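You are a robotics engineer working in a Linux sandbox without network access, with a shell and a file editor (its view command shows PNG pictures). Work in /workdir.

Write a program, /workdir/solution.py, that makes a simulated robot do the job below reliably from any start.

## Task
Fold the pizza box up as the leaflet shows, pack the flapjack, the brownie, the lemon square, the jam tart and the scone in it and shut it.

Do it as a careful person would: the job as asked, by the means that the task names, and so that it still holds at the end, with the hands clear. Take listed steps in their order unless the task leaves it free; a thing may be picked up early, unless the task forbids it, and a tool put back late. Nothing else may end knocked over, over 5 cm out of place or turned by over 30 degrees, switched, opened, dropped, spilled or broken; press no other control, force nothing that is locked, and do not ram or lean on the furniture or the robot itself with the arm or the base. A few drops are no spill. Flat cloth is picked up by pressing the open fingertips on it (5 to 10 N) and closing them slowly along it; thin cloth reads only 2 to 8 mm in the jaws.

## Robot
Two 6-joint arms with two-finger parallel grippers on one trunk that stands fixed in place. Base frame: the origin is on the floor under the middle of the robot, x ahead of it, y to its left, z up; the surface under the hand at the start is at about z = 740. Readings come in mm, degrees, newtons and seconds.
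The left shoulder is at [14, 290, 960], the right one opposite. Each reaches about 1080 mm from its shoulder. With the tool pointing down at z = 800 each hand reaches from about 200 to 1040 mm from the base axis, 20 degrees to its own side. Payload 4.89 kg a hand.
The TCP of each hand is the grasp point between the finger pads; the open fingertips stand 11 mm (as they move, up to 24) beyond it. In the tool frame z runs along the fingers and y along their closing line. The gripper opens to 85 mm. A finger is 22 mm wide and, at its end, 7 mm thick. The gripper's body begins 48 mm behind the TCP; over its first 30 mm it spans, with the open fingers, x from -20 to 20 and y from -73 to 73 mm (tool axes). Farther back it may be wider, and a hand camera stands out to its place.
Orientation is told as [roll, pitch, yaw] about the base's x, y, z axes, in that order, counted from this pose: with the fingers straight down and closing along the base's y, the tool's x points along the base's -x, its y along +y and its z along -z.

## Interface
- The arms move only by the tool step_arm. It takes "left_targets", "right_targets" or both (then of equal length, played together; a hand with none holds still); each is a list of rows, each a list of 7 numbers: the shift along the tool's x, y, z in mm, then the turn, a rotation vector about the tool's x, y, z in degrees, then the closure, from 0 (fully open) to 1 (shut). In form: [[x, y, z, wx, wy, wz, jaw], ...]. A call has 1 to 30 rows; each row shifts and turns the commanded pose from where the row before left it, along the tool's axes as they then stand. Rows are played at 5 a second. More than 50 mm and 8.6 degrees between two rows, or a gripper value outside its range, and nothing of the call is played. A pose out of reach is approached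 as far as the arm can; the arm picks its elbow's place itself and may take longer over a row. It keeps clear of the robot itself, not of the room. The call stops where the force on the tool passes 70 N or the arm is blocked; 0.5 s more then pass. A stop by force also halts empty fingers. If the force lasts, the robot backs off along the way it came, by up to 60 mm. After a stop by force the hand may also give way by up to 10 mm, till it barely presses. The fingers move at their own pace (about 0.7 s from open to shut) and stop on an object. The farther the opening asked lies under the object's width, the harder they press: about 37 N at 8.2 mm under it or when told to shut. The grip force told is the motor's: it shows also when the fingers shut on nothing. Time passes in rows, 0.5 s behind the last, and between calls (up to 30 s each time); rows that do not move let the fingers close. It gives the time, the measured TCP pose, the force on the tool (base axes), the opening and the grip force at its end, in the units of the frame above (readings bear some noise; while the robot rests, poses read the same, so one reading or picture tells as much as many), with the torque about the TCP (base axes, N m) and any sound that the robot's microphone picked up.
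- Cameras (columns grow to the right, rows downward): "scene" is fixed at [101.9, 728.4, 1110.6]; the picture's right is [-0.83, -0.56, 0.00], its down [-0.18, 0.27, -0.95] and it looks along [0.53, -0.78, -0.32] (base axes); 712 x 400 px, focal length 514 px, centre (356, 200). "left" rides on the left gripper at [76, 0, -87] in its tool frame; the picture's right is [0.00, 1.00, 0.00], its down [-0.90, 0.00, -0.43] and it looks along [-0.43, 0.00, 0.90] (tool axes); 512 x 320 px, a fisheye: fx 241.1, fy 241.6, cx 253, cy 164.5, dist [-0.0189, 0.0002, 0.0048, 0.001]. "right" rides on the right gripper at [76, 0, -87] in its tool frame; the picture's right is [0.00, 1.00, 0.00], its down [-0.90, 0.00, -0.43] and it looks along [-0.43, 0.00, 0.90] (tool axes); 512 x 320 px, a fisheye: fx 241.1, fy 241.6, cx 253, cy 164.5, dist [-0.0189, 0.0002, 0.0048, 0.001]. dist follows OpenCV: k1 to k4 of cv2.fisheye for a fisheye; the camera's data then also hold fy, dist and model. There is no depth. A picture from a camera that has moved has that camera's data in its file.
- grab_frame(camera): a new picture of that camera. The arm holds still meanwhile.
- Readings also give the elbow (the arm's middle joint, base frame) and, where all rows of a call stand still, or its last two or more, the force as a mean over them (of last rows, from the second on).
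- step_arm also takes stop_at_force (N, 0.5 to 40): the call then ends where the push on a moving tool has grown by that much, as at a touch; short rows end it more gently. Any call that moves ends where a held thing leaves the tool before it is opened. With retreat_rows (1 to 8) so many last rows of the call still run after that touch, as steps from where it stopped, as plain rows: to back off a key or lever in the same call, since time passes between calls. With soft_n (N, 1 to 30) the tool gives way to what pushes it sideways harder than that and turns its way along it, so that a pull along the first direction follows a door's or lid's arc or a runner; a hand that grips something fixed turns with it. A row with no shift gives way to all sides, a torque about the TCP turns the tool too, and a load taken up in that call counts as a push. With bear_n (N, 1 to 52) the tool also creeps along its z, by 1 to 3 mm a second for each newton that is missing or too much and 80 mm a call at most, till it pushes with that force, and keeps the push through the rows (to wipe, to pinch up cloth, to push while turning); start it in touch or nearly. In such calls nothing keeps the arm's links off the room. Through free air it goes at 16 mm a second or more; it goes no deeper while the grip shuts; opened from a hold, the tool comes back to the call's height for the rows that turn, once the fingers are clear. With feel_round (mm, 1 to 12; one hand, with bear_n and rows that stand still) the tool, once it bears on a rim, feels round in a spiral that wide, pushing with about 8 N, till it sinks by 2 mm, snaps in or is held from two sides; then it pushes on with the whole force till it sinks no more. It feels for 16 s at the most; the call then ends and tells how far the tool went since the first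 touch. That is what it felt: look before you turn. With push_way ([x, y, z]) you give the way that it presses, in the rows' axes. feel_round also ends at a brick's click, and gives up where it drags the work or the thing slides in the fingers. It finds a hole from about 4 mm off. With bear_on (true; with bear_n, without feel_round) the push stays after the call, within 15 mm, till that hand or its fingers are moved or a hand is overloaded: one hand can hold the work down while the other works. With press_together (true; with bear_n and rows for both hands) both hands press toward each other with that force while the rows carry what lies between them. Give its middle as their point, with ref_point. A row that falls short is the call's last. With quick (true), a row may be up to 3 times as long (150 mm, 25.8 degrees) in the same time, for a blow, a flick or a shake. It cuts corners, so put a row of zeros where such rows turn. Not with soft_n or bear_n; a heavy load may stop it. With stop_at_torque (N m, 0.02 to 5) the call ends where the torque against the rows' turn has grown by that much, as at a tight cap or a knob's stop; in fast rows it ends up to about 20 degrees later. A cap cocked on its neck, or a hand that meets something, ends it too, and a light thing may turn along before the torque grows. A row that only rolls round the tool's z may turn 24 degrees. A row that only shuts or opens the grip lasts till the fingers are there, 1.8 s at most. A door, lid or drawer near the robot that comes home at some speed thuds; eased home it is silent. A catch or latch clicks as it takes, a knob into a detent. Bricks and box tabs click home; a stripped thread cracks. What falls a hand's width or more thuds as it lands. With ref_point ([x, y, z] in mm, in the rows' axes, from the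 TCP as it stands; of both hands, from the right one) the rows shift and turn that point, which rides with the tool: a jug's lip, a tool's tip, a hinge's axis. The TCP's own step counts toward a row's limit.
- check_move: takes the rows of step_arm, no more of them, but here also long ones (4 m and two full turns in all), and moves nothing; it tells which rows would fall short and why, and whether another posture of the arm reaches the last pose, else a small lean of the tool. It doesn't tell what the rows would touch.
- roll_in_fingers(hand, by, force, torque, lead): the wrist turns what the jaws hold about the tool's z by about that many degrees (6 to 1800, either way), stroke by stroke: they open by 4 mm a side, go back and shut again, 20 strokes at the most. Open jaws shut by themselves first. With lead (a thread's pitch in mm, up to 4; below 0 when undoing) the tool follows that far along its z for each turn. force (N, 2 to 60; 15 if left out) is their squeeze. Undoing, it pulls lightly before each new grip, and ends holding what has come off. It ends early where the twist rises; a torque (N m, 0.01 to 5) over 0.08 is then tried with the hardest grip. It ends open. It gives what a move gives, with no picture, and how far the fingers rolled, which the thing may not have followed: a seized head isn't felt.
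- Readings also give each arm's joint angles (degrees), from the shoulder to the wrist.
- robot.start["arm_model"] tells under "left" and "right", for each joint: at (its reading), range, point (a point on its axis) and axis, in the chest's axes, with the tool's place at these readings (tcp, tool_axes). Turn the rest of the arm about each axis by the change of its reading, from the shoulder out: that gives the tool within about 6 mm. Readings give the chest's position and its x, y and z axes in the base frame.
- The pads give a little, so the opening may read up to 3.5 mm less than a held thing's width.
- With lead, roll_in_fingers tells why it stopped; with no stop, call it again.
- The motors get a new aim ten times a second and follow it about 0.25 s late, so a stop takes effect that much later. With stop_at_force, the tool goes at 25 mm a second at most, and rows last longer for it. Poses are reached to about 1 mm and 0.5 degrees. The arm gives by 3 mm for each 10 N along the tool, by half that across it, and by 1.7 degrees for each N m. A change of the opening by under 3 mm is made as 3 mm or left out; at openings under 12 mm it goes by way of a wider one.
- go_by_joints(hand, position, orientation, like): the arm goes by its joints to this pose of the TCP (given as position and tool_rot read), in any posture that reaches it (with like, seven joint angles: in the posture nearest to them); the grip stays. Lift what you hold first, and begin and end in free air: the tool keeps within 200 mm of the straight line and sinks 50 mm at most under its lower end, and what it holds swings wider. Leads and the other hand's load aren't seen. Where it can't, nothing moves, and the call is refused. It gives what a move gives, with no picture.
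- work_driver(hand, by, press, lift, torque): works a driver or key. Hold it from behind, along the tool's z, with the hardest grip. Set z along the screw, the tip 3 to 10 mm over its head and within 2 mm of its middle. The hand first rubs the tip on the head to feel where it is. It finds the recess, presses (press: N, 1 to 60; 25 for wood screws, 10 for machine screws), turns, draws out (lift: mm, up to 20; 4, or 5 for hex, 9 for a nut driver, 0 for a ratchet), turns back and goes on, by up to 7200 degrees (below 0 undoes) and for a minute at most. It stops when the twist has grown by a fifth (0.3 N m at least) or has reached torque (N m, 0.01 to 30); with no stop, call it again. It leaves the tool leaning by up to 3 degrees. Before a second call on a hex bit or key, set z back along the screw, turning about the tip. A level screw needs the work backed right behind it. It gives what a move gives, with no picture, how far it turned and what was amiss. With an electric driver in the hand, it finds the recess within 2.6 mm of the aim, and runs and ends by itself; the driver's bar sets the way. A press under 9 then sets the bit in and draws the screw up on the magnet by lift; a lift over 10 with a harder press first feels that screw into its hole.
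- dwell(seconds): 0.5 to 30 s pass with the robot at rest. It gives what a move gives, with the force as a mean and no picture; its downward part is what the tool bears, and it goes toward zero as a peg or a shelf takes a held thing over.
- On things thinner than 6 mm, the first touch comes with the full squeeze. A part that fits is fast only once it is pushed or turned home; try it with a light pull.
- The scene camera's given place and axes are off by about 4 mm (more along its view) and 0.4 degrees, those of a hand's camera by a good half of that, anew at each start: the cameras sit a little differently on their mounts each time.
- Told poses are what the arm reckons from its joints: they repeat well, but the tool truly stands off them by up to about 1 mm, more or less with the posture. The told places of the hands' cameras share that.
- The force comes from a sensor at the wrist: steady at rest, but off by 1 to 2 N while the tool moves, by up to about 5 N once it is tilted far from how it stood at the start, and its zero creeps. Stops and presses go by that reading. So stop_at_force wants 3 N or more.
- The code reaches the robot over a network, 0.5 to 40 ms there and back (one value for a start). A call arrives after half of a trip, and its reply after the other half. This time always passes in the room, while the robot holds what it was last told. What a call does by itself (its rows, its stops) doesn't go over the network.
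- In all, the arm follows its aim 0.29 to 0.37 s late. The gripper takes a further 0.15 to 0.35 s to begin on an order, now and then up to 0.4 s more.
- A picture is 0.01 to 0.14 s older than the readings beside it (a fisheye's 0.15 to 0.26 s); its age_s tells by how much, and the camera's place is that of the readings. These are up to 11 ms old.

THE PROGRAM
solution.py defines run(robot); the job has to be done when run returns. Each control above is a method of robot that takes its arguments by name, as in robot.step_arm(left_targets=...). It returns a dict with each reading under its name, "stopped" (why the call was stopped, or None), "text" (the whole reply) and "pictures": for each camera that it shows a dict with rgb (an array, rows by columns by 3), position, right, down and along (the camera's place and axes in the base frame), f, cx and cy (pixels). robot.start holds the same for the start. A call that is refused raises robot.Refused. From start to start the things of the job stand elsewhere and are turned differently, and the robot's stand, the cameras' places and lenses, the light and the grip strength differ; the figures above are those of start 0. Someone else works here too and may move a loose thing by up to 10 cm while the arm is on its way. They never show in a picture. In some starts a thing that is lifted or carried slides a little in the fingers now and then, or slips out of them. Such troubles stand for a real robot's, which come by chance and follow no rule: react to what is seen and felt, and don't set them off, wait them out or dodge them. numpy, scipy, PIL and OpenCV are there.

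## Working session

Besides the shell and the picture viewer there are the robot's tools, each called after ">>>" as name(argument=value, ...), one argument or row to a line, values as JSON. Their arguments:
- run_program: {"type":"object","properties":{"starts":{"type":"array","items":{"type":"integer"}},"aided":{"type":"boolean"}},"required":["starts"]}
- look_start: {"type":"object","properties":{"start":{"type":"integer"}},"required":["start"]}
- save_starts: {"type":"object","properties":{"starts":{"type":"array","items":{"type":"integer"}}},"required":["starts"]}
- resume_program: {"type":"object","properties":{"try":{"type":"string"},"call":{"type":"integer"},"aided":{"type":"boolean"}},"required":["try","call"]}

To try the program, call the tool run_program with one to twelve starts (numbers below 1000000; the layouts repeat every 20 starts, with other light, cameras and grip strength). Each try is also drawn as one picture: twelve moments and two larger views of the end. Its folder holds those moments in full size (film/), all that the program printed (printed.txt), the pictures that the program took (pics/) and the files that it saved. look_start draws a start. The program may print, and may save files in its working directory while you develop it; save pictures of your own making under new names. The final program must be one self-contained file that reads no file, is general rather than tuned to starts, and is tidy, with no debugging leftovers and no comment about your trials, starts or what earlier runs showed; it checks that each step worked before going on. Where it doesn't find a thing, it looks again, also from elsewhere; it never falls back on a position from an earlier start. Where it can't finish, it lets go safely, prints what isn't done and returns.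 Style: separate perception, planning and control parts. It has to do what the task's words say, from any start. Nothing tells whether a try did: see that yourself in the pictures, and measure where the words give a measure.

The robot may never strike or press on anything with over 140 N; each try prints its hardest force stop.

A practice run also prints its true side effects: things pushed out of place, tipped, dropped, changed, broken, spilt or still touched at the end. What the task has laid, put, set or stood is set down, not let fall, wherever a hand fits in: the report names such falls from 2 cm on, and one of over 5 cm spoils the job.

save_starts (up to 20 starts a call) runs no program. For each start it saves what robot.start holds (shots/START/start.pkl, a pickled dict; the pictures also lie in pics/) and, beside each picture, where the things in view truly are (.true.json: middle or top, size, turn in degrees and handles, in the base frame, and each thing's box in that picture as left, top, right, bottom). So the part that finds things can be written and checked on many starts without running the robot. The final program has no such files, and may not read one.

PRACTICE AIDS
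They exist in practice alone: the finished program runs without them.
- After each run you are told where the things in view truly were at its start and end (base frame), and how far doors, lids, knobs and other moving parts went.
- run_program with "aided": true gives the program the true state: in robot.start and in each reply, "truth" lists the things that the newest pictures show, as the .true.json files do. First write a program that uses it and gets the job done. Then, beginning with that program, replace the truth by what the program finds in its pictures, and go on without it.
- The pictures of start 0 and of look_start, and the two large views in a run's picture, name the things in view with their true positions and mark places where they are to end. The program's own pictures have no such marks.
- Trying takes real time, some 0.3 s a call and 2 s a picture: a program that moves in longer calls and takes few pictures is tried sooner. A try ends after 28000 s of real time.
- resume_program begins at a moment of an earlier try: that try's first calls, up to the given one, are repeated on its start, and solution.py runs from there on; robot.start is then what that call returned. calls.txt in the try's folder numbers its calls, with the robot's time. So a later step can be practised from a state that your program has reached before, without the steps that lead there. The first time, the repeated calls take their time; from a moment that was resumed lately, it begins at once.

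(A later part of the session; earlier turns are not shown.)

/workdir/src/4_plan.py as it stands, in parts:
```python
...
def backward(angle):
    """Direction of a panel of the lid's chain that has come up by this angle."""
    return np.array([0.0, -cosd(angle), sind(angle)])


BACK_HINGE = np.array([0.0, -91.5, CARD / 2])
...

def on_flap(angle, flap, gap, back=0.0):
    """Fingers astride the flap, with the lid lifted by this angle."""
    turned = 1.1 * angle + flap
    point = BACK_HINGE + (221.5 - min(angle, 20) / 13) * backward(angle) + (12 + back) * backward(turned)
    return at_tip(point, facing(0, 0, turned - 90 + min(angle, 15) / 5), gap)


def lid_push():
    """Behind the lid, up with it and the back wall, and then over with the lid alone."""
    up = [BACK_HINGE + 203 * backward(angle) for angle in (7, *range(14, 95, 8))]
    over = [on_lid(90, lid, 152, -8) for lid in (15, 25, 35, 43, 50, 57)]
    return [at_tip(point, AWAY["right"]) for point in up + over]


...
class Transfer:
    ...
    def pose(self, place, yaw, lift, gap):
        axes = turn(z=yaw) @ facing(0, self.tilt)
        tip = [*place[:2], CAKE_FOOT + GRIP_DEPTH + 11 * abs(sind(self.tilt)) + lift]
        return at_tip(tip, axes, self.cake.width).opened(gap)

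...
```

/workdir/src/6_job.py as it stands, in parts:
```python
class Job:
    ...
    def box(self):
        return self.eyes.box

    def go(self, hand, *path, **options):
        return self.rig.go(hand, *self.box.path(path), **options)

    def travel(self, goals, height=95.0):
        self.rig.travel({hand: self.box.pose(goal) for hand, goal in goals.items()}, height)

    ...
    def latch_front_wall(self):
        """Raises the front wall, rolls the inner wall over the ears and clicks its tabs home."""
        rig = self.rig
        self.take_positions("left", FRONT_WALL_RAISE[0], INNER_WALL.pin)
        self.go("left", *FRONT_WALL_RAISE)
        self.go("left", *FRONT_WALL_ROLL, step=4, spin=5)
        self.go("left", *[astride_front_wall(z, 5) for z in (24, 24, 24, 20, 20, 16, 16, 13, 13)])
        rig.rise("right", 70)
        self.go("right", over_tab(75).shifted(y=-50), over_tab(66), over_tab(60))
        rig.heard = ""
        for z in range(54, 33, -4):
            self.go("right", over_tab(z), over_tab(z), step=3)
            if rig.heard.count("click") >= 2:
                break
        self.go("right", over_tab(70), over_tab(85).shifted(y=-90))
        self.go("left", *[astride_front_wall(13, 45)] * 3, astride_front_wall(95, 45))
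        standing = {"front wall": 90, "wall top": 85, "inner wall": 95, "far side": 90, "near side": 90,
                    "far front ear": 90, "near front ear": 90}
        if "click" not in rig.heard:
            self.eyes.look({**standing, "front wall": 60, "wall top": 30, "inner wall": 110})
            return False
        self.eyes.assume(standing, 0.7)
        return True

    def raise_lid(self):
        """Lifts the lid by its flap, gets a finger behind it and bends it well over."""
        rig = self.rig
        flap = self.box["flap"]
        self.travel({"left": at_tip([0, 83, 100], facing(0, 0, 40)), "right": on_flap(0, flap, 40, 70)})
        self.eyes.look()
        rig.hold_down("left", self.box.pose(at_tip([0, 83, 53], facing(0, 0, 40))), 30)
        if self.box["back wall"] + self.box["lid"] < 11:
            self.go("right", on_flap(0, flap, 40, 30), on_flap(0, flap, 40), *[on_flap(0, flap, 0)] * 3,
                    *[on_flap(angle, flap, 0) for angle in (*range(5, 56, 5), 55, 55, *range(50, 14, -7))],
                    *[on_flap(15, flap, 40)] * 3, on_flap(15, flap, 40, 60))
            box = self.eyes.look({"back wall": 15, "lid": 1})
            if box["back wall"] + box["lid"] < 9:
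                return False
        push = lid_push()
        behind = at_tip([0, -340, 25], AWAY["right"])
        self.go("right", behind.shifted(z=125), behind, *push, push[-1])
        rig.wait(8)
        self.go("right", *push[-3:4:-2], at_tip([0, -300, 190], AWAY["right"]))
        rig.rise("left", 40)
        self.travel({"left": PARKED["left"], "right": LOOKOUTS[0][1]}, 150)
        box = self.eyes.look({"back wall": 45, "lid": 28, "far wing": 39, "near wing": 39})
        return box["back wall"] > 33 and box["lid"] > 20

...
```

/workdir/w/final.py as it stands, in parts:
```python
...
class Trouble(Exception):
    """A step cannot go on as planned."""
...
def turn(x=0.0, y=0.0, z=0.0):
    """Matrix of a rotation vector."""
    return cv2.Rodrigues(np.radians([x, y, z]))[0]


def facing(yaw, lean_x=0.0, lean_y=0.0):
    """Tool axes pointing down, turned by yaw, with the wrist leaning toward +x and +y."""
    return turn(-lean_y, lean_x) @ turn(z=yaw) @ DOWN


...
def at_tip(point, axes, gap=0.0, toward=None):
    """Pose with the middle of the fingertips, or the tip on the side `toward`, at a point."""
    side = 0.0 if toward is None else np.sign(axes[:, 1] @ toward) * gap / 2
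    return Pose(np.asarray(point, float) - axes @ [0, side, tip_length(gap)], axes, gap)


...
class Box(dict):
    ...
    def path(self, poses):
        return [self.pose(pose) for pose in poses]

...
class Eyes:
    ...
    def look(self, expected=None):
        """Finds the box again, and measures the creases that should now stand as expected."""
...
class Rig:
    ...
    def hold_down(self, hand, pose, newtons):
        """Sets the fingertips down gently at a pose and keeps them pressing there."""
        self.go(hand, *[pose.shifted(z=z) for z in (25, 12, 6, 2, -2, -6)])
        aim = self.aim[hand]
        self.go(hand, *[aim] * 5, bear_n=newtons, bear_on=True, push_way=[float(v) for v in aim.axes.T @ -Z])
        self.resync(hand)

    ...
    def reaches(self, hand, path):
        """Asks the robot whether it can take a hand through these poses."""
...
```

```bash
cd /workdir; cat src/1_see.py src/3_eyes.py
```

```text
# ======================================================================================
# Perception
# ======================================================================================

CARD_OVER_TABLE = 0.4       # by how much the card's colour is usually warmer than the table's
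DARK = 45                   # below this green level a pixel's colour tells nothing


@dataclass
class Camera:
    """What is learnt about a camera: its mount's error and how it renders the table."""
    mount: np.ndarray = field(default_factory=lambda: np.zeros(6))
    table_warmth: float = 0.0
    table_greenness: float = 0.0
    card_warmth: float = CARD_OVER_TABLE


def sample(image, pixels):
    """Values of an image at pixel places (any shape by 2); zero outside of it."""
    flat = pixels.reshape(pixels.shape[0], -1, 2).astype(np.float32)
    values = cv2.remap(image, flat, None, cv2.INTER_LINEAR)
    return values.reshape(pixels.shape[:-1] + image.shape[2:])


def warmth(rgb):
    return np.log((rgb[..., 0] + 2) / (rgb[..., 2] + 2))


def greenness(rgb):
    return np.log((rgb[..., 1] + 2) ** 2 / ((rgb[..., 0] + 2) * (rgb[..., 2] + 2)))


class View:
    """A picture together with the camera that took it."""

    def __init__(self, name, picture, camera):
        self.name, self.camera, self.lens = name, camera, picture
        self.rgb = np.asarray(picture["rgb"], np.float32)
        self.smooth = cv2.GaussianBlur(self.rgb, (0, 0), 1.0)
        self.place = np.asarray(picture["position"], float)
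        self.axes = np.column_stack([picture[key] for key in ("right", "down", "along")])
        self.clipped = np.mean(self.rgb.min(-1) > 245) > 0.06

    def project(self, points, mount=None):
        mount = self.camera.mount if mount is None else mount
        x, y, z = np.moveaxis((points - self.place) @ (self.axes @ turn(*mount[3:])) - mount[:3], -1, 0)
        if self.lens.get("model") == "fisheye":
            radius = np.hypot(x, y) + 1e-9
            angle = np.minimum(np.arctan2(radius, z), 1.7)
            scale = angle * np.polyval([*self.lens["dist"][::-1], 1], angle ** 2) / radius
        else:
            scale = 1 / np.maximum(z, 1.0)
        return np.stack([self.lens["f"] * scale * x + self.lens["cx"],
                         self.lens.get("fy", self.lens["f"]) * scale * y + self.lens["cy"]], -1)

    def cardness(self, rgb):
        """+1 where a colour is the card's, -1 where it is the table's, 0 where neither."""
        known = self.camera
        level = (warmth(rgb) - known.table_warmth) / (known.card_warmth - known.table_warmth)
        is_card = (level > 0.55) & (level < 2.5)
        is_table = (level < 0.4) & (greenness(rgb) > known.table_greenness - 0.13)
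        return (rgb[..., 1] > DARK) * (1.0 * is_card - is_table)

    def draw(self, faces, shrink=1):
        """Mask of the picture that flat faces, given by their rims, would cover."""
        mask = np.zeros((self.rgb.shape[0] // shrink, self.rgb.shape[1] // shrink), np.uint8)
        pixels = (self.project(np.concatenate(faces)) + 0.5) / shrink - 0.5
        corners = np.round(np.clip(pixels, -2000, 2000) * 16).astype(np.int32)
        for rim in np.split(corners, np.cumsum([len(face) for face in faces[:-1]])):
            cv2.fillPoly(mask, [rim], 1, shift=4)
        return mask


def table_grid(x_range, y_range, pitch, z=TABLE):
    x, y = np.meshgrid(np.arange(*x_range, pitch), np.arange(*y_range, pitch), indexing="ij")
    return np.stack([x, y, np.full(x.shape, z)], -1).astype(float)


# ---- the box -------------------------------------------------------------------------

def rim_of(outline, spacing):
    """Points all round an outline, its corners among them, and its direction at each."""
    corners = np.column_stack([outline, np.full(len(outline), CARD / 2)])
    points, ways = [], []
    for start, end in zip(corners, np.roll(corners, -1, 0)):
        length = np.linalg.norm(end - start)
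        count = max(1, round(length / spacing))
        points += [start + (end - start) * i / count for i in range(count)]
        ways += [(end - start) / length * (i > 0) for i in range(count)]
    return np.array(points), np.array(ways)


FINE_RIMS = {name: rim_of(panel.outline, 4.0) for name, panel in PANELS.items()}
COARSE_RIMS = {name: rim_of(panel.outline, 30.0) for name, panel in PANELS.items()}


def faces_of(box, rims=COARSE_RIMS):
    return [rims[name][0] @ axes.T + shift for name, (axes, shift) in box.frames().items()]


def find_blank(views):
    """Where the flat blank lies on the table, roughly, or None if it doesn't show."""
    pitch, radius = 5.0, 58
    grid = table_grid((0, 1100), (-700, 800), pitch)
    within_reach = (np.abs(grid[..., 0] - 520) < 220) & (np.abs(grid[..., 1]) < 500)
    evidence = np.zeros(grid.shape[:2], np.float32)
    for view in views:
        rgb = sample(view.smooth, view.project(grid))
        lit = within_reach & (rgb[..., 1] > DARK)
        if lit.any():
            view.camera.table_warmth = np.percentile(warmth(rgb[lit]), 15)
            view.camera.card_warmth = view.camera.table_warmth + CARD_OVER_TABLE
            evidence += view.cardness(rgb)
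    flat = Box.fromkeys(PLACEMENT + CREASES, 0.0)
    middle = np.array([0.0, -80.0, 0.0])
    best_score, best = 0.35, None
    for yaw in range(-180, 180, 4):
        box = flat.but({"yaw": yaw})
        shape = np.zeros((2 * radius + 1,) * 2, np.uint8)
        for face in faces_of(box):
            corners = (face - box.point(middle))[:, 1::-1] / pitch + radius
            cv2.fillPoly(shape, [np.round(corners * 16).astype(np.int32)], 1, shift=4)
        pattern = 2.0 * shape - cv2.dilate(shape, np.ones((9, 9), np.uint8))
        scores = cv2.matchTemplate(np.clip(evidence, -1, 1), pattern.astype(np.float32), cv2.TM_CCORR)
        row, column = np.unravel_index(scores.argmax(), scores.shape)
        if scores.max() / np.abs(pattern).sum() > best_score:
            best_score = scores.max() / np.abs(pattern).sum()
            x, y, _ = grid[row + radius, column + radius] - box.axes @ middle
            best = box.but({"x": x, "y": y})
    return best


def learn_colours(views, box):
    """Sets each camera's colours of card and table from the blank and its surroundings."""
    for camera in {id(view.camera): view.camera for view in views}.values():
        card, table = [], []
        for view in (view for view in views if view.camera is camera):
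            mask, lit = view.draw(faces_of(box)), view.smooth[..., 1] > DARK
            around = cv2.dilate(mask, np.ones((31, 31))) - cv2.dilate(mask, np.ones((11, 11)))
            card.append(view.smooth[lit & (cv2.erode(mask, np.ones((7, 7))) > 0)])
            table.append(view.smooth[lit & (around > 0)])
        card, table = np.concatenate(card), np.concatenate(table)
        if min(len(card), len(table)) > 300:
            camera.card_warmth = np.median(warmth(card))
            camera.table_warmth = np.median(warmth(table))
            camera.table_greenness = np.median(greenness(table))


def search_box(views, box, loose):
    """Moves the box, and swings the loose creases, till the model best covers the card."""
    shrink = 2
    evidence = [cv2.resize(view.cardness(view.smooth).astype(np.float32), None, fx=1 / shrink,
                           fy=1 / shrink, interpolation=cv2.INTER_AREA) for view in views]

    def cover(state):
        faces = faces_of(state)
        return sum(float(e[view.draw(faces, shrink) > 0].sum()) for view, e in zip(views, evidence))

    def best_of(states):
        scores = [cover(state) for state in states]
        return states[int(np.argmax(scores))] if max(scores) > scores[0] + 25 else states[0]

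    def slide(state):
        for step in (24, 12, 6):
            for _ in range(8):
                moves = [("x", step), ("y", step), ("yaw", step / 3)]
                better = best_of([state] + [state.but({key: state[key] + sign * size})
                                            for key, size in moves for sign in (-1, 1)])
                if better is state:
                    break
                state = better
        return state

    box = slide(box)
    for name in loose:
        box = best_of([box] + [box.but({name: angle}) for angle in range(0, 121, 10)])
    return slide(box) if loose else box


def match_edges(view, box, reach):
    """Pairs the model's silhouette with the picture's card-to-table edges near it.

    Gives the indices of the rim points, the picture's normals there and how far along
    its normal each point ought to show.
    """
    frames = box.frames()
    points = np.concatenate(faces_of(box, FINE_RIMS))
    ways = np.concatenate([FINE_RIMS[name][1] @ axes.T for name, (axes, _) in frames.items()])
    thick = np.concatenate([np.tile(axes[:, 2], (len(FINE_RIMS[name][0]), 1))
                            for name, (axes, _) in frames.items()])
    pixels = view.project(points)
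    tangents = view.project(points + ways) - pixels
    lengths = np.linalg.norm(tangents, axis=1)
    normals = tangents[:, ::-1] * [1, -1] / np.maximum(lengths, 1e-9)[:, None]
    mask = view.draw(faces_of(box))
    normals[sample(mask, pixels + 3 * normals) > 0] *= -1
    bulge = np.abs(np.sum((view.project(points + thick * CARD / 2) - pixels) * normals, 1))
    probes = pixels[:, None] + np.array([-2.5, 2.5, 5.0])[:, None] * normals[:, None]
    index = np.flatnonzero((lengths > 0.25) & np.all(sample(mask, probes) == [1, 0, 0], 1))
    if not len(index):
        return index, normals[index], np.zeros(0)
    pixels, normals, bulge = pixels[index], normals[index], bulge[index]

    steps = np.arange(-reach - 3, reach + 3.1, 0.5)
    line = pixels[:, None] + (bulge[:, None] + steps)[..., None] * normals[:, None]
    sharp, smooth = sample(view.rgb, line), sample(view.smooth, line)
    inside, outside = smooth[:, :-13], smooth[:, 13:]
    ratio = (inside + outside)[..., 0] / ((inside + outside)[..., 2] + 1e-6)
    before, after = (part[..., 0] - ratio * part[..., 2] for part in (sharp[:, 6:-7], sharp[:, 7:-6]))
    contrast = (warmth(inside) - warmth(outside)) / (view.camera.card_warmth - view.camera.table_warmth)
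    is_edge = ((before > 0) & (after <= 0) & (contrast > 0.5)
               & (view.cardness(inside) > 0) & (view.cardness(outside) < 0))
    offsets = np.where(is_edge, steps[6:-7] + 0.5 * before / np.maximum(before - after, 1e-6), np.inf)
    offsets = offsets[np.arange(len(index)), np.abs(offsets).argmin(1)]
    found = np.isfinite(offsets)
    return index[found], normals[found], (np.sum(pixels * normals, 1) + bulge + offsets)[found]


def fit_box(views, start, expected, spread, calibrate=False):
    """Fits the box to the card's edges in the views, weighed against what is expected.

    `spread` tells how far each value may be off the expected one. With `calibrate` the
    cameras' mounts are fitted too. Gives the box and how far each value may still be off.
    """
    keys, box = list(spread), start
    cameras = list({view.name: view.camera for view in views}.items()) if calibrate else []
    sigmas = [spread[key] for key in keys]
    for name, _ in cameras:
        sigmas += [5, 5, 10, 0.5, 0.5, 0.5] if name == "scene" else [2.5, 2.5, 3.5, 0.3, 0.3, 0.3]
    for reach in (14, 10, 6, 4, 3, 3):
        normal_matrix = np.diag(np.power(sigmas, -2.0))
        drift = [box[key] - expected[key] for key in keys] + [v for _, c in cameras for v in c.mount]
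        gradient = -normal_matrix @ drift
        points = np.concatenate(faces_of(box, FINE_RIMS))
        nudged = np.array([np.concatenate(faces_of(box.but({key: box[key] + 0.1}), FINE_RIMS)) for key in keys])
        for view in views:
            index, normals, wanted = match_edges(view, box, reach)
            shown = np.sum(view.project(points[index]) * normals, -1)
            columns = list(np.sum(view.project(nudged[:, index]) * normals, -1))
            for name, camera in cameras:
                columns += [np.sum(view.project(points[index], camera.mount + nudge) * normals, -1)
                            if name == view.name else shown for nudge in 0.1 * np.eye(6)]
            slopes = (np.array(columns) - shown) / 0.1
            weights = 0.5 / (1 + ((wanted - shown) / (reach / 3)) ** 2) ** 2
            normal_matrix += (slopes * weights) @ slopes.T
            gradient += (slopes * weights) @ (wanted - shown)
        step = np.linalg.solve(normal_matrix, gradient)
        box = box.but({key: box[key] + change for key, change in zip(keys, step)})
        for (_, camera), change in zip(cameras, step[len(keys):].reshape(-1, 6)):
            camera.mount = camera.mount + change
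    return box, dict(zip(keys, np.sqrt(np.diag(np.linalg.inv(normal_matrix)))))


# ---- keeping track -------------------------------------------------------------------

class Eyes:
    """Takes pictures, and keeps the state of the box up to date from them."""

    def __init__(self, rig):
        self.rig = rig
        self.cameras = {name: Camera() for name in ("scene", *HANDS)}
        self.box = None
        self.assumed = dict.fromkeys(CREASES, 0.0)      # crease angles as last measured
        self.slack = dict.fromkeys(CREASES, 1.5)        # how far they may have strayed

    def views_of(self, pictures):
        return [View(name, picture, self.cameras[name]) for name, picture in pictures.items()]

    def views(self, *names):
        return self.views_of(self.rig.pictures(names or self.cameras))

    def discover(self, views):
        """Finds the flat blank without knowing where it was. Tells whether it did."""
        self.box = find_blank(views)
        if self.box is not None:
            for _ in range(2):
                learn_colours(views, self.box)
                self.box, _ = fit_box(views, self.box, self.box, {"x": 20, "y": 20, "yaw": 5})
        return self.box is not None

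    def calibrate(self, views):
        """Learns the cameras' colours and mounts from several views of the flat blank."""
        learn_colours(views, self.box)
        self.box, _ = fit_box(views, self.box, self.box, {"x": 20, "y": 20, "yaw": 5}, calibrate=True)

    def assume(self, angles, slack):
        self.assumed.update(angles)
        self.slack.update(dict.fromkeys(angles, slack))

    def look(self, expected=None):
        """Finds the box again, and measures the creases that should now stand as expected."""
        expected = expected or {}
        spread = {"x": 10, "y": 10, "yaw": 3, **self.slack, **dict.fromkeys(expected, 12.0)}
        for _ in range(3):
            views = self.views()
            start = search_box(views, self.box.but({**self.assumed, **expected}), list(expected))
            box, doubt = fit_box(views, start, start, spread)
            if max(doubt["x"], doubt["y"]) < 2.0:
                self.box = box
                self.assume({name: box[name] for name in expected}, 3.0)
                return box
        raise Trouble("the box is not to be seen")
```

```bash
cd /workdir; cat src/2_cakes.py; cat w/build.sh w/dev.py; cat w/dry.py; cat w/a.py
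```

```text
# ---- the cakes -----------------------------------------------------------------------

CAKE_FOOT = TABLE + 3.5     # about where a cake's foot is, on the tray or in the box


@dataclass(frozen=True)
class Cake:
    """A cake to pack. It is gripped across its width, which lies along its yaw."""
    name: str
    colour: str
    width: float
    length: float
    height: float
    round: bool = False
    taper: float = 1.0

    @property
    def symmetry(self):
        """The turn after which it looks the same."""
        return 1.0 if self.round else 90.0 if abs(self.length - self.width) < 4 else 180.0

    def rim(self):
        """Points round its top, seen from above, and the outward normals there."""
        if self.round:
            normals = np.array([turn(z=angle) @ X for angle in range(0, 360, 15)])
            return normals * self.width / 2, normals
        half = np.array([self.width, self.length, 0]) / 2
        normals = np.repeat([X, Y, -X, -Y], 6, axis=0)
        along = np.cross(Z, normals) * np.tile(np.linspace(-0.85, 0.85, 6), 4)[:, None]
        return (normals + along) * half, normals


CAKES = (
    Cake("flapjack", "orange", 36, 50, 18),
    Cake("brownie", "brown", 42, 42, 20),
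    Cake("lemon square", "pale", 41, 41, 19.5),
    Cake("jam tart", "red", 45, 45, 18, round=True, taper=0.75),
    Cake("scone", "orange", 45, 45, 18, round=True),
)


@dataclass(frozen=True, eq=False)
class Sighting:
    """Where a cake was seen, and how well its shape fitted (0 to 1)."""
    place: np.ndarray
    yaw: float
    score: float


def can_show(view, cake):
    """In an overexposed picture a pale cake is as white as the tray."""
    return not (view.clipped and cake.colour == "pale")


def likely_places(view, cake, grid, pitch):
    """The grid's points round which the picture has the colour of this cake's top."""
    rgb = sample(view.smooth, view.project(grid))
    known = view.camera
    warm, green = warmth(rgb) - known.table_warmth, greenness(rgb) - known.table_greenness
    level = rgb[..., 1]
    light = level / (cv2.medianBlur(level.astype(np.uint8), int(50 / pitch) * 2 + 1) + 1.0)
    shows = {
        "orange": (light > 0.72) & (warm > 1.55 * (known.card_warmth - known.table_warmth)) & (green > -0.3),
        "brown": (light < 0.72) & (warm > 0.1) & (warm < 0.75) & (green < -0.1) & (green > -0.7),
        "pale": (light > 1.1) & (warm > -0.02) & (warm < 0.5),
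        "red": green < -0.8,
    }[cake.colour].astype(np.float32)

    def mean_within(image, size):
        return cv2.blur(image, (int(size / pitch) | 1,) * 2)

    return grid[(mean_within(shows, 22) > 0.7) & (mean_within(shows, 74) < 0.62)]


def outline_scores(view, cake, places, yaw):
    """How clearly the picture shows the cake's edges if its top's middle is at each place."""
    points, normals = (part @ turn(z=yaw).T for part in cake.rim())
    top = places[:, None] + points
    foot = places[:, None] + points * cake.taper - cake.height * Z
    sight = view.place - top
    side_seen = np.sum((sight * cake.height / sight[..., 2:] - points * (1 - cake.taper)) * normals, -1)
    weights = np.concatenate([np.ones(top.shape[:2]), np.clip(side_seen / 3, 0, 1)], 1)
    rims, across = np.concatenate([top, foot], 1), 1.5 * np.concatenate([normals, normals])
    inner, outer = (sample(view.smooth, view.project(rims + sign * across)) for sign in (-1, 1))
    step = np.linalg.norm(inner - outer, axis=-1) * (outer.max(-1) > 0)
    return np.sum(weights * step / (step + 30), 1) / weights.sum(1)


def fit_cake(view, cake, places):
    """The best fit of the cake's shape at or near one of these places."""
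    def best_of(places, yaws):
        scores = np.array([outline_scores(view, cake, places, yaw) for yaw in yaws])
        which_yaw, which_place = np.unravel_index(scores.argmax(), scores.shape)
        return Sighting(places[which_place], yaws[which_yaw], scores.max())

    best = best_of(places, np.arange(0, cake.symmetry, 7.5))
    for size in (1.2, 0.4):
        nearby = best.place + size * table_grid((-3, 4), (-3, 4), 1, 0).reshape(-1, 3)
        best = best_of(nearby, [0.0] if cake.round else best.yaw + 2 * size * np.arange(-2, 3))
    return best


def find_cake(view, cake, centre, radius, foot=CAKE_FOOT):
    """Looks for a cake within a square about a place. Gives a Sighting or None."""
    pitch, margin = 2.0, 50
    (x, y), reach = centre[:2], radius + margin
    grid = table_grid((x - reach, x + reach), (y - reach, y + reach), pitch, foot + cake.height)
    places = likely_places(view, cake, grid, pitch)
    places = places[np.abs(places[:, :2] - [x, y]).max(1) < radius]
    places = places[::1 + len(places) // 1500]
    rivals = [other for other in CAKES if other.colour == cake.colour and other is not cake]
    for _ in range(3):
        if not len(places):
            break
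        seen = fit_cake(view, cake, places)
        here = np.linalg.norm(places - seen.place, axis=1) < 25
        if seen.score < 0.42:
            break
        if all(fit_cake(view, rival, np.vstack([seen.place, places[here]])).score < seen.score for rival in rivals):
            return seen
        places = places[~here]
    return None


#!/bin/bash
# build.sh final | build.sh dev [extra python line]
cd /workdir; cat src/[0-9]_*.py > w/final.py
if [ "$1" = final ]; then cp w/final.py solution.py; else cat w/final.py w/dev.py > solution.py; echo "$2" >> solution.py; fi
python3 -m py_compile solution.py && wc -l solution.py


# ---- DEV HOOKS
import pickle as _pk, time as _time
np.set_printoptions(precision=1,suppress=True,linewidth=220)
class _Spy:
    def __init__(s,robot):
        s.r=robot; s.start=robot.start; s.Refused=robot.Refused; s.T={}; s.n=0; s.last=robot.start; s.rec=[]; s.maxF=0; s.upd(robot.start); s.tag=''
    def upd(s,o):
        for t in o.get('truth') or []: s.T[t['name'].replace('pizza box ','').replace('left ','far ').replace('right ','near ').replace('lid wing','wing').replace('lid flap','flap')]=t
        if 'clock' in o and 'left_position' in o: s.last=o
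    def __getattr__(s,name):
        f=getattr(s.r,name)
        def call(**k):
            s.n+=1; o=f(**k); s.upd(o)
            if name=='step_arm':
                extra=[l for l in o['text'].split('\n') if not l.startswith(('left_','right_','chest','clock','left joints','right joints','stops so far'))]
                if extra: print('   NOTE',s.n,[e[:150].replace('the commanded pose is now the measured one','') for e in extra])
                if _VERBOSE and any(v in s.tag for v in _VERBOSE): print('    ',s.n,*['%s F%s g%.1f/%.1f'%(h[0],np.array(o[h+'_ft_force']),o[h+'_finger_gap'],o[h+'_grip_force']) for h in HANDS if h+'_targets' in k],s.angles())
            if name=='check_move' and ('short' in o['text'] or not s.__dict__.get('cm')): s.cm=1; print('   CHECK',o['text'][:260])
            return o
        return call
    def angles(s):
        old=s.__dict__.setdefault('old',{}); out=[]
        for k in CREASES:
            if k in s.T and abs(s.T[k]['now']-old.get(k,0))>1.5: old[k]=s.T[k]['now']; out.append(_ab(k)+'=%.0f'%old[k])
        return ' '.join(out)
    def box(s):
        b=s.T.get('pizza box'); return b and Box({'x':b['centre'][0],'y':b['centre'][1],'yaw':wrap(b['yaw']-180),**{k:s.T[k]['now'] if k in s.T else 0 for k in CREASES}})
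def _ab(k): return ''.join(w[0] for w in k.split()).upper()+('g' if 'wing' in k else '')
_S=None; _VERBOSE=[]
_look=Eyes.look
def _dlook(self,expected=None):
    pre=dict(box=dict(self.box),assumed=dict(self.assumed),slack=dict(self.slack),expected=expected); b=_look(self,expected); t=_S.box()
    _S.rec.append(dict(kind='look',n=_S.n,tag=_S.tag,pre=pre,pics=_S.pics,cams={k:dict(c.__dict__) for k,c in self.cameras.items()},truth=t and dict(t)))
    if t:
        e=np.array([b[k]-t[k] for k in PLACEMENT])
        print('  L',_S.n,'e%s'%e if np.abs(e).max()>1.5 else '',*['%s %.0f/%.0f'%(_ab(k),b[k],t[k]) for k in CREASES if k in (expected or {}) or abs(b[k]-t[k])>7 and k not in('wall top','inner wall')],'tilt' if _S.T['pizza box'].get('tilt',0)>1 else '')
    else: print('  L',_S.n,np.array([b[k] for k in PLACEMENT]),*['%s %.0f'%(_ab(k),b[k]) for k in (expected or {})])
    return b
Eyes.look=_dlook
_pics=Rig.pictures
def _dpics(self,names):
    p=_pics(self,names); _S.pics={k:{**v,'rgb':cv2.imencode('.png',np.asarray(v['rgb']))[1]} for k,v in p.items()}; return p
Rig.pictures=_dpics
_find=find_cake
def find_cake(view,cake,centre,radius,foot=CAKE_FOOT):
    s=_find(view,cake,centre,radius,foot); t=_S.T.get(cake.name)
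    _S.rec.append(dict(kind='cake',n=_S.n,tag=_S.tag,pics=_S.pics,cam=dict(view.camera.__dict__),name=view.name,args=(cake.name,np.array(centre),radius,foot),truth=t))
    e=None if s is None or not t else (s.place-t['centre'])[:2]
    if s is None or radius<100 or e is not None and np.abs(e).max()>6: print('  C',_S.n,cake.name[:5],'r%d'%radius,None if s is None else '%s %.2f'%(e,s.score))
    return s
_ach=Job.achieve
def _dach(self,name,step):
    _S.tag=name; print('== %s [%d, %.0fs]'%(name,_S.n,_S.last['clock']))
    if _STOP and _STOP in name: raise StopIteration
    return _ach(self,name,step)
Job.achieve=_dach
_STOP=None
def run(robot):
    global _S
    _S=_Spy(robot)
    try: Job(_S).run()
    except StopIteration: pass
    finally:
        t=_S.box(); print('END',_S.n,'%.0fs'%_S.last['clock'],t and ' '.join('%s=%.0f'%(_ab(k),v) for k,v in t.items()))
        if t: print('  cakes',*[t.local(_S.T[c.name]['centre']).round() for c in CAKES if c.name in _S.T])
        if _SAVE: _pk.dump(_S.rec,open('rec.pkl','wb'))
_SAVE=True
"""dry run of the real program with stubbed perception: reach, arm-arm, gripper-vs-card in travel"""
import sys,io,contextlib
from fake import *
from scipy.spatial import cKDTree
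ns={}; exec(open('/workdir/w/final.py').read(),ns); globals().update({k:v for k,v in ns.items() if k not in('Rot','np')})
def one(n):
    f=Fake(n); f.start['chest position']=f.d['chest position']; f.trav=False; b=f.T['pizza box']['centre']; f.plans=[]
    f.check_move=lambda **k:{'text':''}
    job=Job(f); eyes=job.eyes; eyes.box=Box({**dict.fromkeys(CREASES,0.),'x':b[0]+3,'y':b[1]+2,'yaw':1.})
    eyes.discover=lambda v:True; eyes.calibrate=lambda v:None
    eyes.views=lambda *a:[type('V',(),{'clipped':False})()]*(len(a) or 3)
    def look(e=None): eyes.assume(e or {},3); eyes.box=eyes.box.but(eyes.assumed); return eyes.box
    eyes.look=look
    where={c.name:Sighting(np.array(f.T[c.name]['centre'],float),f.T[c.name]['yaw'],.6) for c in CAKES}
    def fc(view,cake,centre,radius,foot=0):
        if radius==25: where[cake.name]=Sighting(np.array(centre),0,.6)
        return where[cake.name]
    ns['find_cake']=fc; job.holds_cake=lambda:True
    ho=job.hover_over
    def hover(c):
        t=ho(c); f.plans.append('%s%d/%d/%d r%.0f'%(t.hand[0],t.source_yaw,t.target_yaw,t.tilt,finger_room(t,[(k,v) for k,v in job.cakes.items() if k is not c]))); return t
    job.hover_over=hover
    ach=job.achieve
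    def achieve(name,step): f.tag=name; return ach(name,step)
    job.achieve=achieve
    tr=job.rig.travel
    def travel(*a,**k):
        P=np.concatenate([(lambda o:np.array([(x,y,1.4) for x in np.arange(o[:,0].min(),o[:,0].max()+1,5) for y in np.arange(o[:,1].min(),o[:,1].max()+1,5)]))(np.array(PANELS[m].outline))@A.T+s for m,(A,s) in eyes.box.frames().items()])
        f.tree=cKDTree(P[P[:,2]>748]) if (P[:,2]>748).any() else None; tr(*a,**k); f.tree=None
    job.rig.travel=travel; f.tree=None
    note=f.note
    def note2(k,v,w=''):
        note(k,v,w)
        if k=='arms' and f.tree is not None:
            for h in HANDS:
                for m,(a,b,r) in f.C[h].items():
                    if m[:3] in('pad','lin','pal','cam','bod'): note('card',f.tree.query(a+np.linspace(0,1,6)[:,None]*(b-a))[0].min()-r,h[0]+m)
    f.note=note2
    rp=f.reply
    def reply():
        o=rp(); o['text']='heard: click, click' if 'latch' in f.tag else ''
        for h in HANDS: o[h+'_grip_force']=2; o[h+'_finger_gap']=max(o[h+'_finger_gap'],2.7)
        return o
    f.reply=reply
    out=io.StringIO()
    with contextlib.redirect_stdout(out): job.run()
    print(n,round(f.t),*f.plans,out.getvalue().replace('The box is folded, packed and shut.\n','')[:300]); return f.W
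if __name__=='__main__':
    from multiprocessing import Pool
    starts=[int(a) for a in sys.argv[1:]] or range(20); W={}
    for n,w in zip(starts,Pool(2).map(one,starts)):
        for k,v in w.items():
            if k not in W or v[0]<W[k][0]: W[k]=(*v,n)
    lim={'ik':0,'radius':0,'elbow':-8,'wrist':0,'j7':0,'leaflet':10,'table':15,'arms':42,'card':6}
    for tag in dict.fromkeys(k[0] for k in W):
        s=' | '.join('%s %.0f %s s%d'%(k[1],*v) for k,v in W.items() if k[0]==tag and v[0]<lim[k[1]])
        if s: print(tag,'|',s)
from dry import *
def solve(f,h,qs):
    A=f.arm[h]; j=A.q0.copy(); p0,R0_=f.cmd[h]; q=qs[0]; w=Rot.from_matrix(R0_.T@q.axes).as_rotvec(); out=[]
    for t in np.linspace(0,1,8)[1:]: j,e=A.ik(p0+(q.place-p0)*t,R0_@Rot.from_rotvec(w*t).as_matrix(),j)
    for q in qs: j,e=A.ik(q.place,q.axes,j); out.append((j,e,A.caps(j,q.gap)[0]))
    return out
for b in (0,15,30):
  for lag in (0,8):
    row=[]
    for n in (0,1,3,4,9,14,16,17,18,19):
        f=Fake(n); box=Box({'x':f.box[0]+8,'y':f.box[1]+3,'yaw':0}); A=range(0,61,3)
        L=solve(f,'left',[box.pose(at_tip([0,83,50],facing(0,0,40)))])[0][2]
        qs=[]
        for a in A:
            q=on_flap(a,103,0); qs.append(box.pose(at_tip(q.tip,turn(lag*min(1,a/30))@q.axes@turn(y=-b))))
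        r=solve(f,'right',qs); ok=[a for a,(j,e,C) in zip(A,r) if not(e<1 and j[2]>12 and 12<j[4]<168 and clear(L,C)[0]>40)]
        k=list(A).index(ok[0]) if ok else 0; j,e,C=r[k]
        row.append('%d%s'%(ok[0]-3,'k' if e>1 or j[2]<=12 else 'w' if not 12<j[4]<168 else 'c') if ok else '60+')
    print(b,lag,row)
print(attitude(facing(0)@turn(y=-30)))
```

```bash
cd /workdir; python3 - <<'EOF'
import re
p='src/4_plan.py'; s=open(p).read()
old=s[s.index('def on_flap('):s.index('def lid_push')]
new='''def on_flap(angle, flap, tilt, gap, back=0.0):
    """Fingers astride the flap, with the lid lifted by this angle. The tilt spares the arm's reach."""
    turned = 1.1 * angle + flap
    point = BACK_HINGE + (221.5 - min(angle, 20) / 13) * backward(angle) + (12 + back) * backward(turned)
    lean = turned - 90 + np.interp(angle, [0, 15, 30], [0, -1, -5])
    return at_tip(point, facing(0, 0, lean) @ turn(y=-tilt), gap)


def lid_lifts(flap):
    """Ways to lift the flat lid by its flap so that it stays ajar, the best first."""
    for peak, tilt in ((55, 0), (55, 15), (55, 30), (50, 15), (50, 30), (45, 15)):
        at = partial(on_flap, flap=flap, tilt=tilt)
        yield [at(0, gap=40, back=70), at(0, gap=40, back=30), at(0, gap=40), *[at(0, gap=0)] * 3,
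               *[at(angle, gap=0) for angle in (*range(5, peak + 1, 5), peak, peak, *np.linspace(peak - 6, 15, 6))],
               *[at(15, gap=40)] * 3, at(15, gap=40, back=60)]


'''
s=s.replace(old,new); open(p,'w').write(s)
p='src/6_job.py'; s=open(p).read()
old=s[s.index('        rig = self.rig\n        flap = self.box["flap"]'):s.index('            box = self.eyes.look({"back wall": 15, "lid": 1})')]
new='''        rig = self.rig
        self.travel({"left": at_tip([0, 83, 100], facing(0, 0, 40)), "right": on_flap(0, self.box["flap"], 0, 40, 70)})
        self.eyes.look()
        rig.hold_down("left", self.box.pose(at_tip([0, 83, 53], facing(0, 0, 40))), 30)
        if self.box["back wall"] + self.box["lid"] < 11:
            lift = next((way for way in lid_lifts(self.box["flap"]) if rig.reaches("right", self.box.path(way[::3]))), None)
            if lift is None:
                raise Trouble("the flap is out of reach")
            self.go("right", *lift)
'''
s=s.replace(old,new); open(p,'w').write(s)
EOF
cat w/fake.py | head -120
```

```text
import numpy as np,pickle,json,glob,sys,io,contextlib
from scipy.spatial.transform import Rotation as Rot
from kin import *
R0=np.diag([-1.,1.,-1.])
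class Fake:
    class Refused(Exception): pass
    def __init__(s,n):
        d=pickle.load(open(f'/workdir/shots/{n}/start.pkl','rb')); s.d=d
        s.T={t['name']:t for f in glob.glob(f'/workdir/shots/{n}/pics/*.true.json') for t in json.load(open(f))['things']}
        s.box=s.T['pizza box']['centre']; s.arm={h:Arm(d['arm_model'][h],np.array(d['chest position'])) for h in ('left','right')}
        s.cmd={h:(np.array(d[h+'_position']),Rot.from_euler('xyz',d[h+'_tool_rot'],degrees=True).as_matrix()@R0) for h in s.arm}
        s.gap={h:85.3 for h in s.arm}; s.t=0; s.C={h:s.arm[h].caps(s.arm[h].q,85.3)[0] for h in s.arm}; s.start=s.reply(); s.tag='start'; s.W={}
    def reply(s):
        o={'stopped':None,'text':'clock','clock':s.t,'truth':list(s.T.values()),'pictures':s.d['pictures'],'arm_model':s.d['arm_model']}
        for h in s.arm:
            o[h+'_position']=list(s.cmd[h][0]); o[h+'_tool_rot']=list(Rot.from_matrix(s.cmd[h][1]@R0).as_euler('xyz',degrees=True)); o[h+'_finger_gap']=s.gap[h]; o[h+'_ft_force']=[0,0,0]
            q=s.arm[h].q; o[h+'_joint angles']=[q[0],q[1],0,*q[2:]]
        return o
    def note(s,k,v,w=''):
        k=(s.tag,k)
        if k not in s.W or v<s.W[k][0]: s.W[k]=(v,w)
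    def grab_frame(s,camera): return s.reply()
    def dwell(s,seconds): s.t+=seconds; return s.reply()
    def step_arm(s,left_targets=None,right_targets=None,**k):
        rows={h:r for h,r in (('left',left_targets),('right',right_targets)) if r}; lim=3 if k.get('quick') else 1
        for i in range(len(list(rows.values())[0])):
            for h,r in rows.items():
                p,R=s.cmd[h]; r=np.array(r[i]); assert np.linalg.norm(r[:3])<=50*lim and np.linalg.norm(r[3:6])<=8.6*lim
                s.cmd[h]=(p+R@r[:3],R@Rot.from_rotvec(r[3:6],degrees=True).as_matrix()); s.gap[h]=85.3*(1-r[6]); A=s.arm[h]
                q0=A.q; A.q,e=A.ik(*s.cmd[h]); 
                if e>2 and not s.__dict__.get('bad'): s.bad=1; print('IKFAIL',s.tag,h,(s.cmd[h][0]-s.box).round(),s.cmd[h][1][:,2].round(2),q0.round(),file=sys.stderr)
                s.C[h],W=A.caps(A.q,s.gap[h]); s.note('ik',1.5-e,h)
                s.note('radius',np.linalg.norm((W-A.P[0])[:2])-280,h); s.note('elbow',A.q[2]-20,h); s.note('wrist',min(A.q[4],180-A.q[4])-15,h); s.note('j7',170-abs(A.q[5]),h)
                s.note('leaflet',*leaflet(s.C[h],s.box))
                s.note('table',*min((min(a[2],b[2])-r-740,n) for n,(a,b,r) in s.C[h].items() if n[:3] not in('pad','bas','lin')))
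            s.note('arms',*clear(s.C['left'],s.C['right'])); s.t+=.2
        s.t+=.5
        return s.reply()
if __name__=='__main__':
    src=open('/workdir/solution.py').read(); ns={}; exec(src,ns)
    starts=[int(a) for a in sys.argv[1:]] or [0,1,4,7,9,14,17,18]; W={}
    for n in starts:
        f=Fake(n); ns['stage']=lambda t,f=f:setattr(f,'tag',t)
        with contextlib.redirect_stdout(io.StringIO()): ns['run'](f)
        for k,v in f.W.items():
            if k not in W or v[0]<W[k][0]: W[k]=(*v,n)
    print('time',round(f.t))
    lim={'ik':0,'radius':0,'elbow':0,'wrist':0,'j7':0,'leaflet':10,'table':15,'arms':25}
    for tag in dict.fromkeys(k[0] for k in W):
        print(tag,'|',' | '.join('%s %.0f %s s%d'%(k[1],*v) for k,v in W.items() if k[0]==tag and v[0]<lim[k[1]]))
```

```bash
cd /workdir/w; python3 - <<'EOF'
s=open('dry.py').read()
s=s.replace("    f.check_move=lambda **k:{'text':''}\n","""    def cm(**k):
        (h,rows),=k.items(); h=h[:-8]; A=f.arm[h]; j=A.q.copy(); p,R=f.cmd[h]
        for r in rows:
            r=np.array(r); n_=int(max(np.linalg.norm(r[:3])/50,np.linalg.norm(r[3:6])/10))+1
            for t in np.arange(1,n_+1)/n_: j,e=A.ik(p+R@r[:3]*t,R@Rot.from_rotvec(r[3:6]*t,degrees=True).as_matrix(),j)
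            p,R=p+R@r[:3],R@Rot.from_rotvec(r[3:6],degrees=True).as_matrix()
            if e>1 or j[2]<12: return {'text':'short'}
        return {'text':''}
    f.check_move=cm
""")
open('dry.py','w').write(s)
EOF
./build.sh dev; time OMP_NUM_THREADS=1 python3 dry.py 2>&1 | cut -c1-260
```

```text
1510 solution.py
IKFAIL pack the lemon square right [ 49.  32. 286.] [ 0. -0. -1.] [51. 60. 22. 82. 90. 50.]
IKFAIL pack the lemon square right [ 49.  32. 286.] [ 0. -0. -1.] [39. 63. 16. 80. 90. 38.]
IKFAIL pack the lemon square right [ 46.  32. 239.] [ 0.17  0.   -0.98] [55. 67. 19. 91. 98. 54.]
IKFAIL pack the lemon square right [ 49.  32. 239.] [ 0. -0. -1.] [49. 70. 11. 80. 90. 48.]
IKFAIL pack the lemon square right [ 49.  32. 239.] [ 0. -0. -1.] [49. 69. 11. 80. 90. 48.]
IKFAIL pack the lemon square right [ 49.  32. 239.] [ 0. -0. -1.] [49. 70. 11. 80. 90. 48.]
IKFAIL pack the lemon square right [ 49.  32. 239.] [-0. -0. -1.] [49. 70. 11. 80. 90. 48.]
IKFAIL pack the lemon square right [ 49.  32. 286.] [ 0. -0. -1.] [44. 67.  8. 75. 90. 43.]
IKFAIL pack the lemon square right [ 46.  32. 285.] [ 0.17  0.   -0.98] [44. 67. 12. 86. 97. 42.]
IKFAIL pack the brownie right [  3.  -5. 286.] [-0.    0.17 -0.98] [ 47.  62.  22.  91.  83. 137.]
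IKFAIL pack the brownie right [  3.  -1. 240.] [-0.  0. -1.] [ 52.  65.  20.  85.  90. 141.]
3 427 r75/91/0 r8 r-9/1/0 r16 r-3/1/0 r15 r3/1/0 r25 r-6/1/0 r523 
4 426 r-89/-89/0 r7 r7/1/0 r16 r13/1/0 r16 r4/1/0 r11 r-5/1/0 r335 
5 426 r44/91/0 r7 r-40/1/0 r15 r-34/1/0 r16 r2/1/0 r36 r-7/1/0 r353 
6 426 r-88/-89/0 r7 r8/1/0 r15 r14/1/0 r15 r5/1/0 r11 r-4/1/0 r327 
7 424 r-14/-89/0 r8 r-8/1/0 r17 r-2/1/0 r16 r4/1/0 r8 r-5/1/0 r424 
8 423 r24/91/0 r8 r30/1/0 r16 r36/1/0 r16 r-3/1/0 r35 r3/1/0 r440 
12 424 r-2/-89/0 r7 r4/1/0 r18 r10/1/0 r15 r1/1/0 r20 r7/1/0 r362 
13 427 r-85/-89/0 r7 r11/1/0 r16 r17/1/0 r15 r-7/1/0 r5 r-1/1/0 r340 
14 424 r21/91/0 r7 r27/1/0 r17 r33/1/0 r16 r-6/1/0 r35 r0/1/0 r400 
18 432 r-7/-89/10 r4 r89/181/25 r10 r5/1/-10 r12 r-4/1/-10 r17 r2/1/0 r393 
19 424 r-22/-89/0 r7 r-16/1/-18 r13 r-10/1/0 r15 r-4/1/0 r8 r2/1/0 r450 
fold the far side up | arms 29 link-1/link1 s1
fold the near side up | arms 20 link-1/link-1 s9
turn the near front ear in | radius -5 left s9
crease the inner wall | arms 23 palm/link1 s1
lift the front wall | arms 38 palm/palm s0
roll the front wall over and latch it | arms 27 body/cam s9
turn the far back ear in | card -6 llink1 s0
turn the near back ear in | card -6 llink1 s0
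crease the near wing | arms 12 palm/palm s1
crease the far wing | arms 6 link-1/palm s4
crease the flap | arms 15 link-1/palm s9
raise the back wall and the lid | arms 17 link-1/palm s8
pack the flapjack | leaflet 2 palm s12
pack the brownie | ik -199 right s19 | elbow -18 right s18
pack the lemon square | ik -281 right s13 | elbow -18 right s0 | arms 32 sh/cam s9
pack the jam tart | ik -241 right s19 | elbow -18 right s1 | arms 34 sh/cam s9
pack the scone | ik -180 right s19 | elbow -18 right s18 | card -1 rpalm s19
tuck the wings in | arms 7 upper/w2 s9 | card -7 rpad1 s9
press the lid shut | card 5 lpad1 s1
real	2m0.685s
user	3m10.057s
sys	0m0.388s
```

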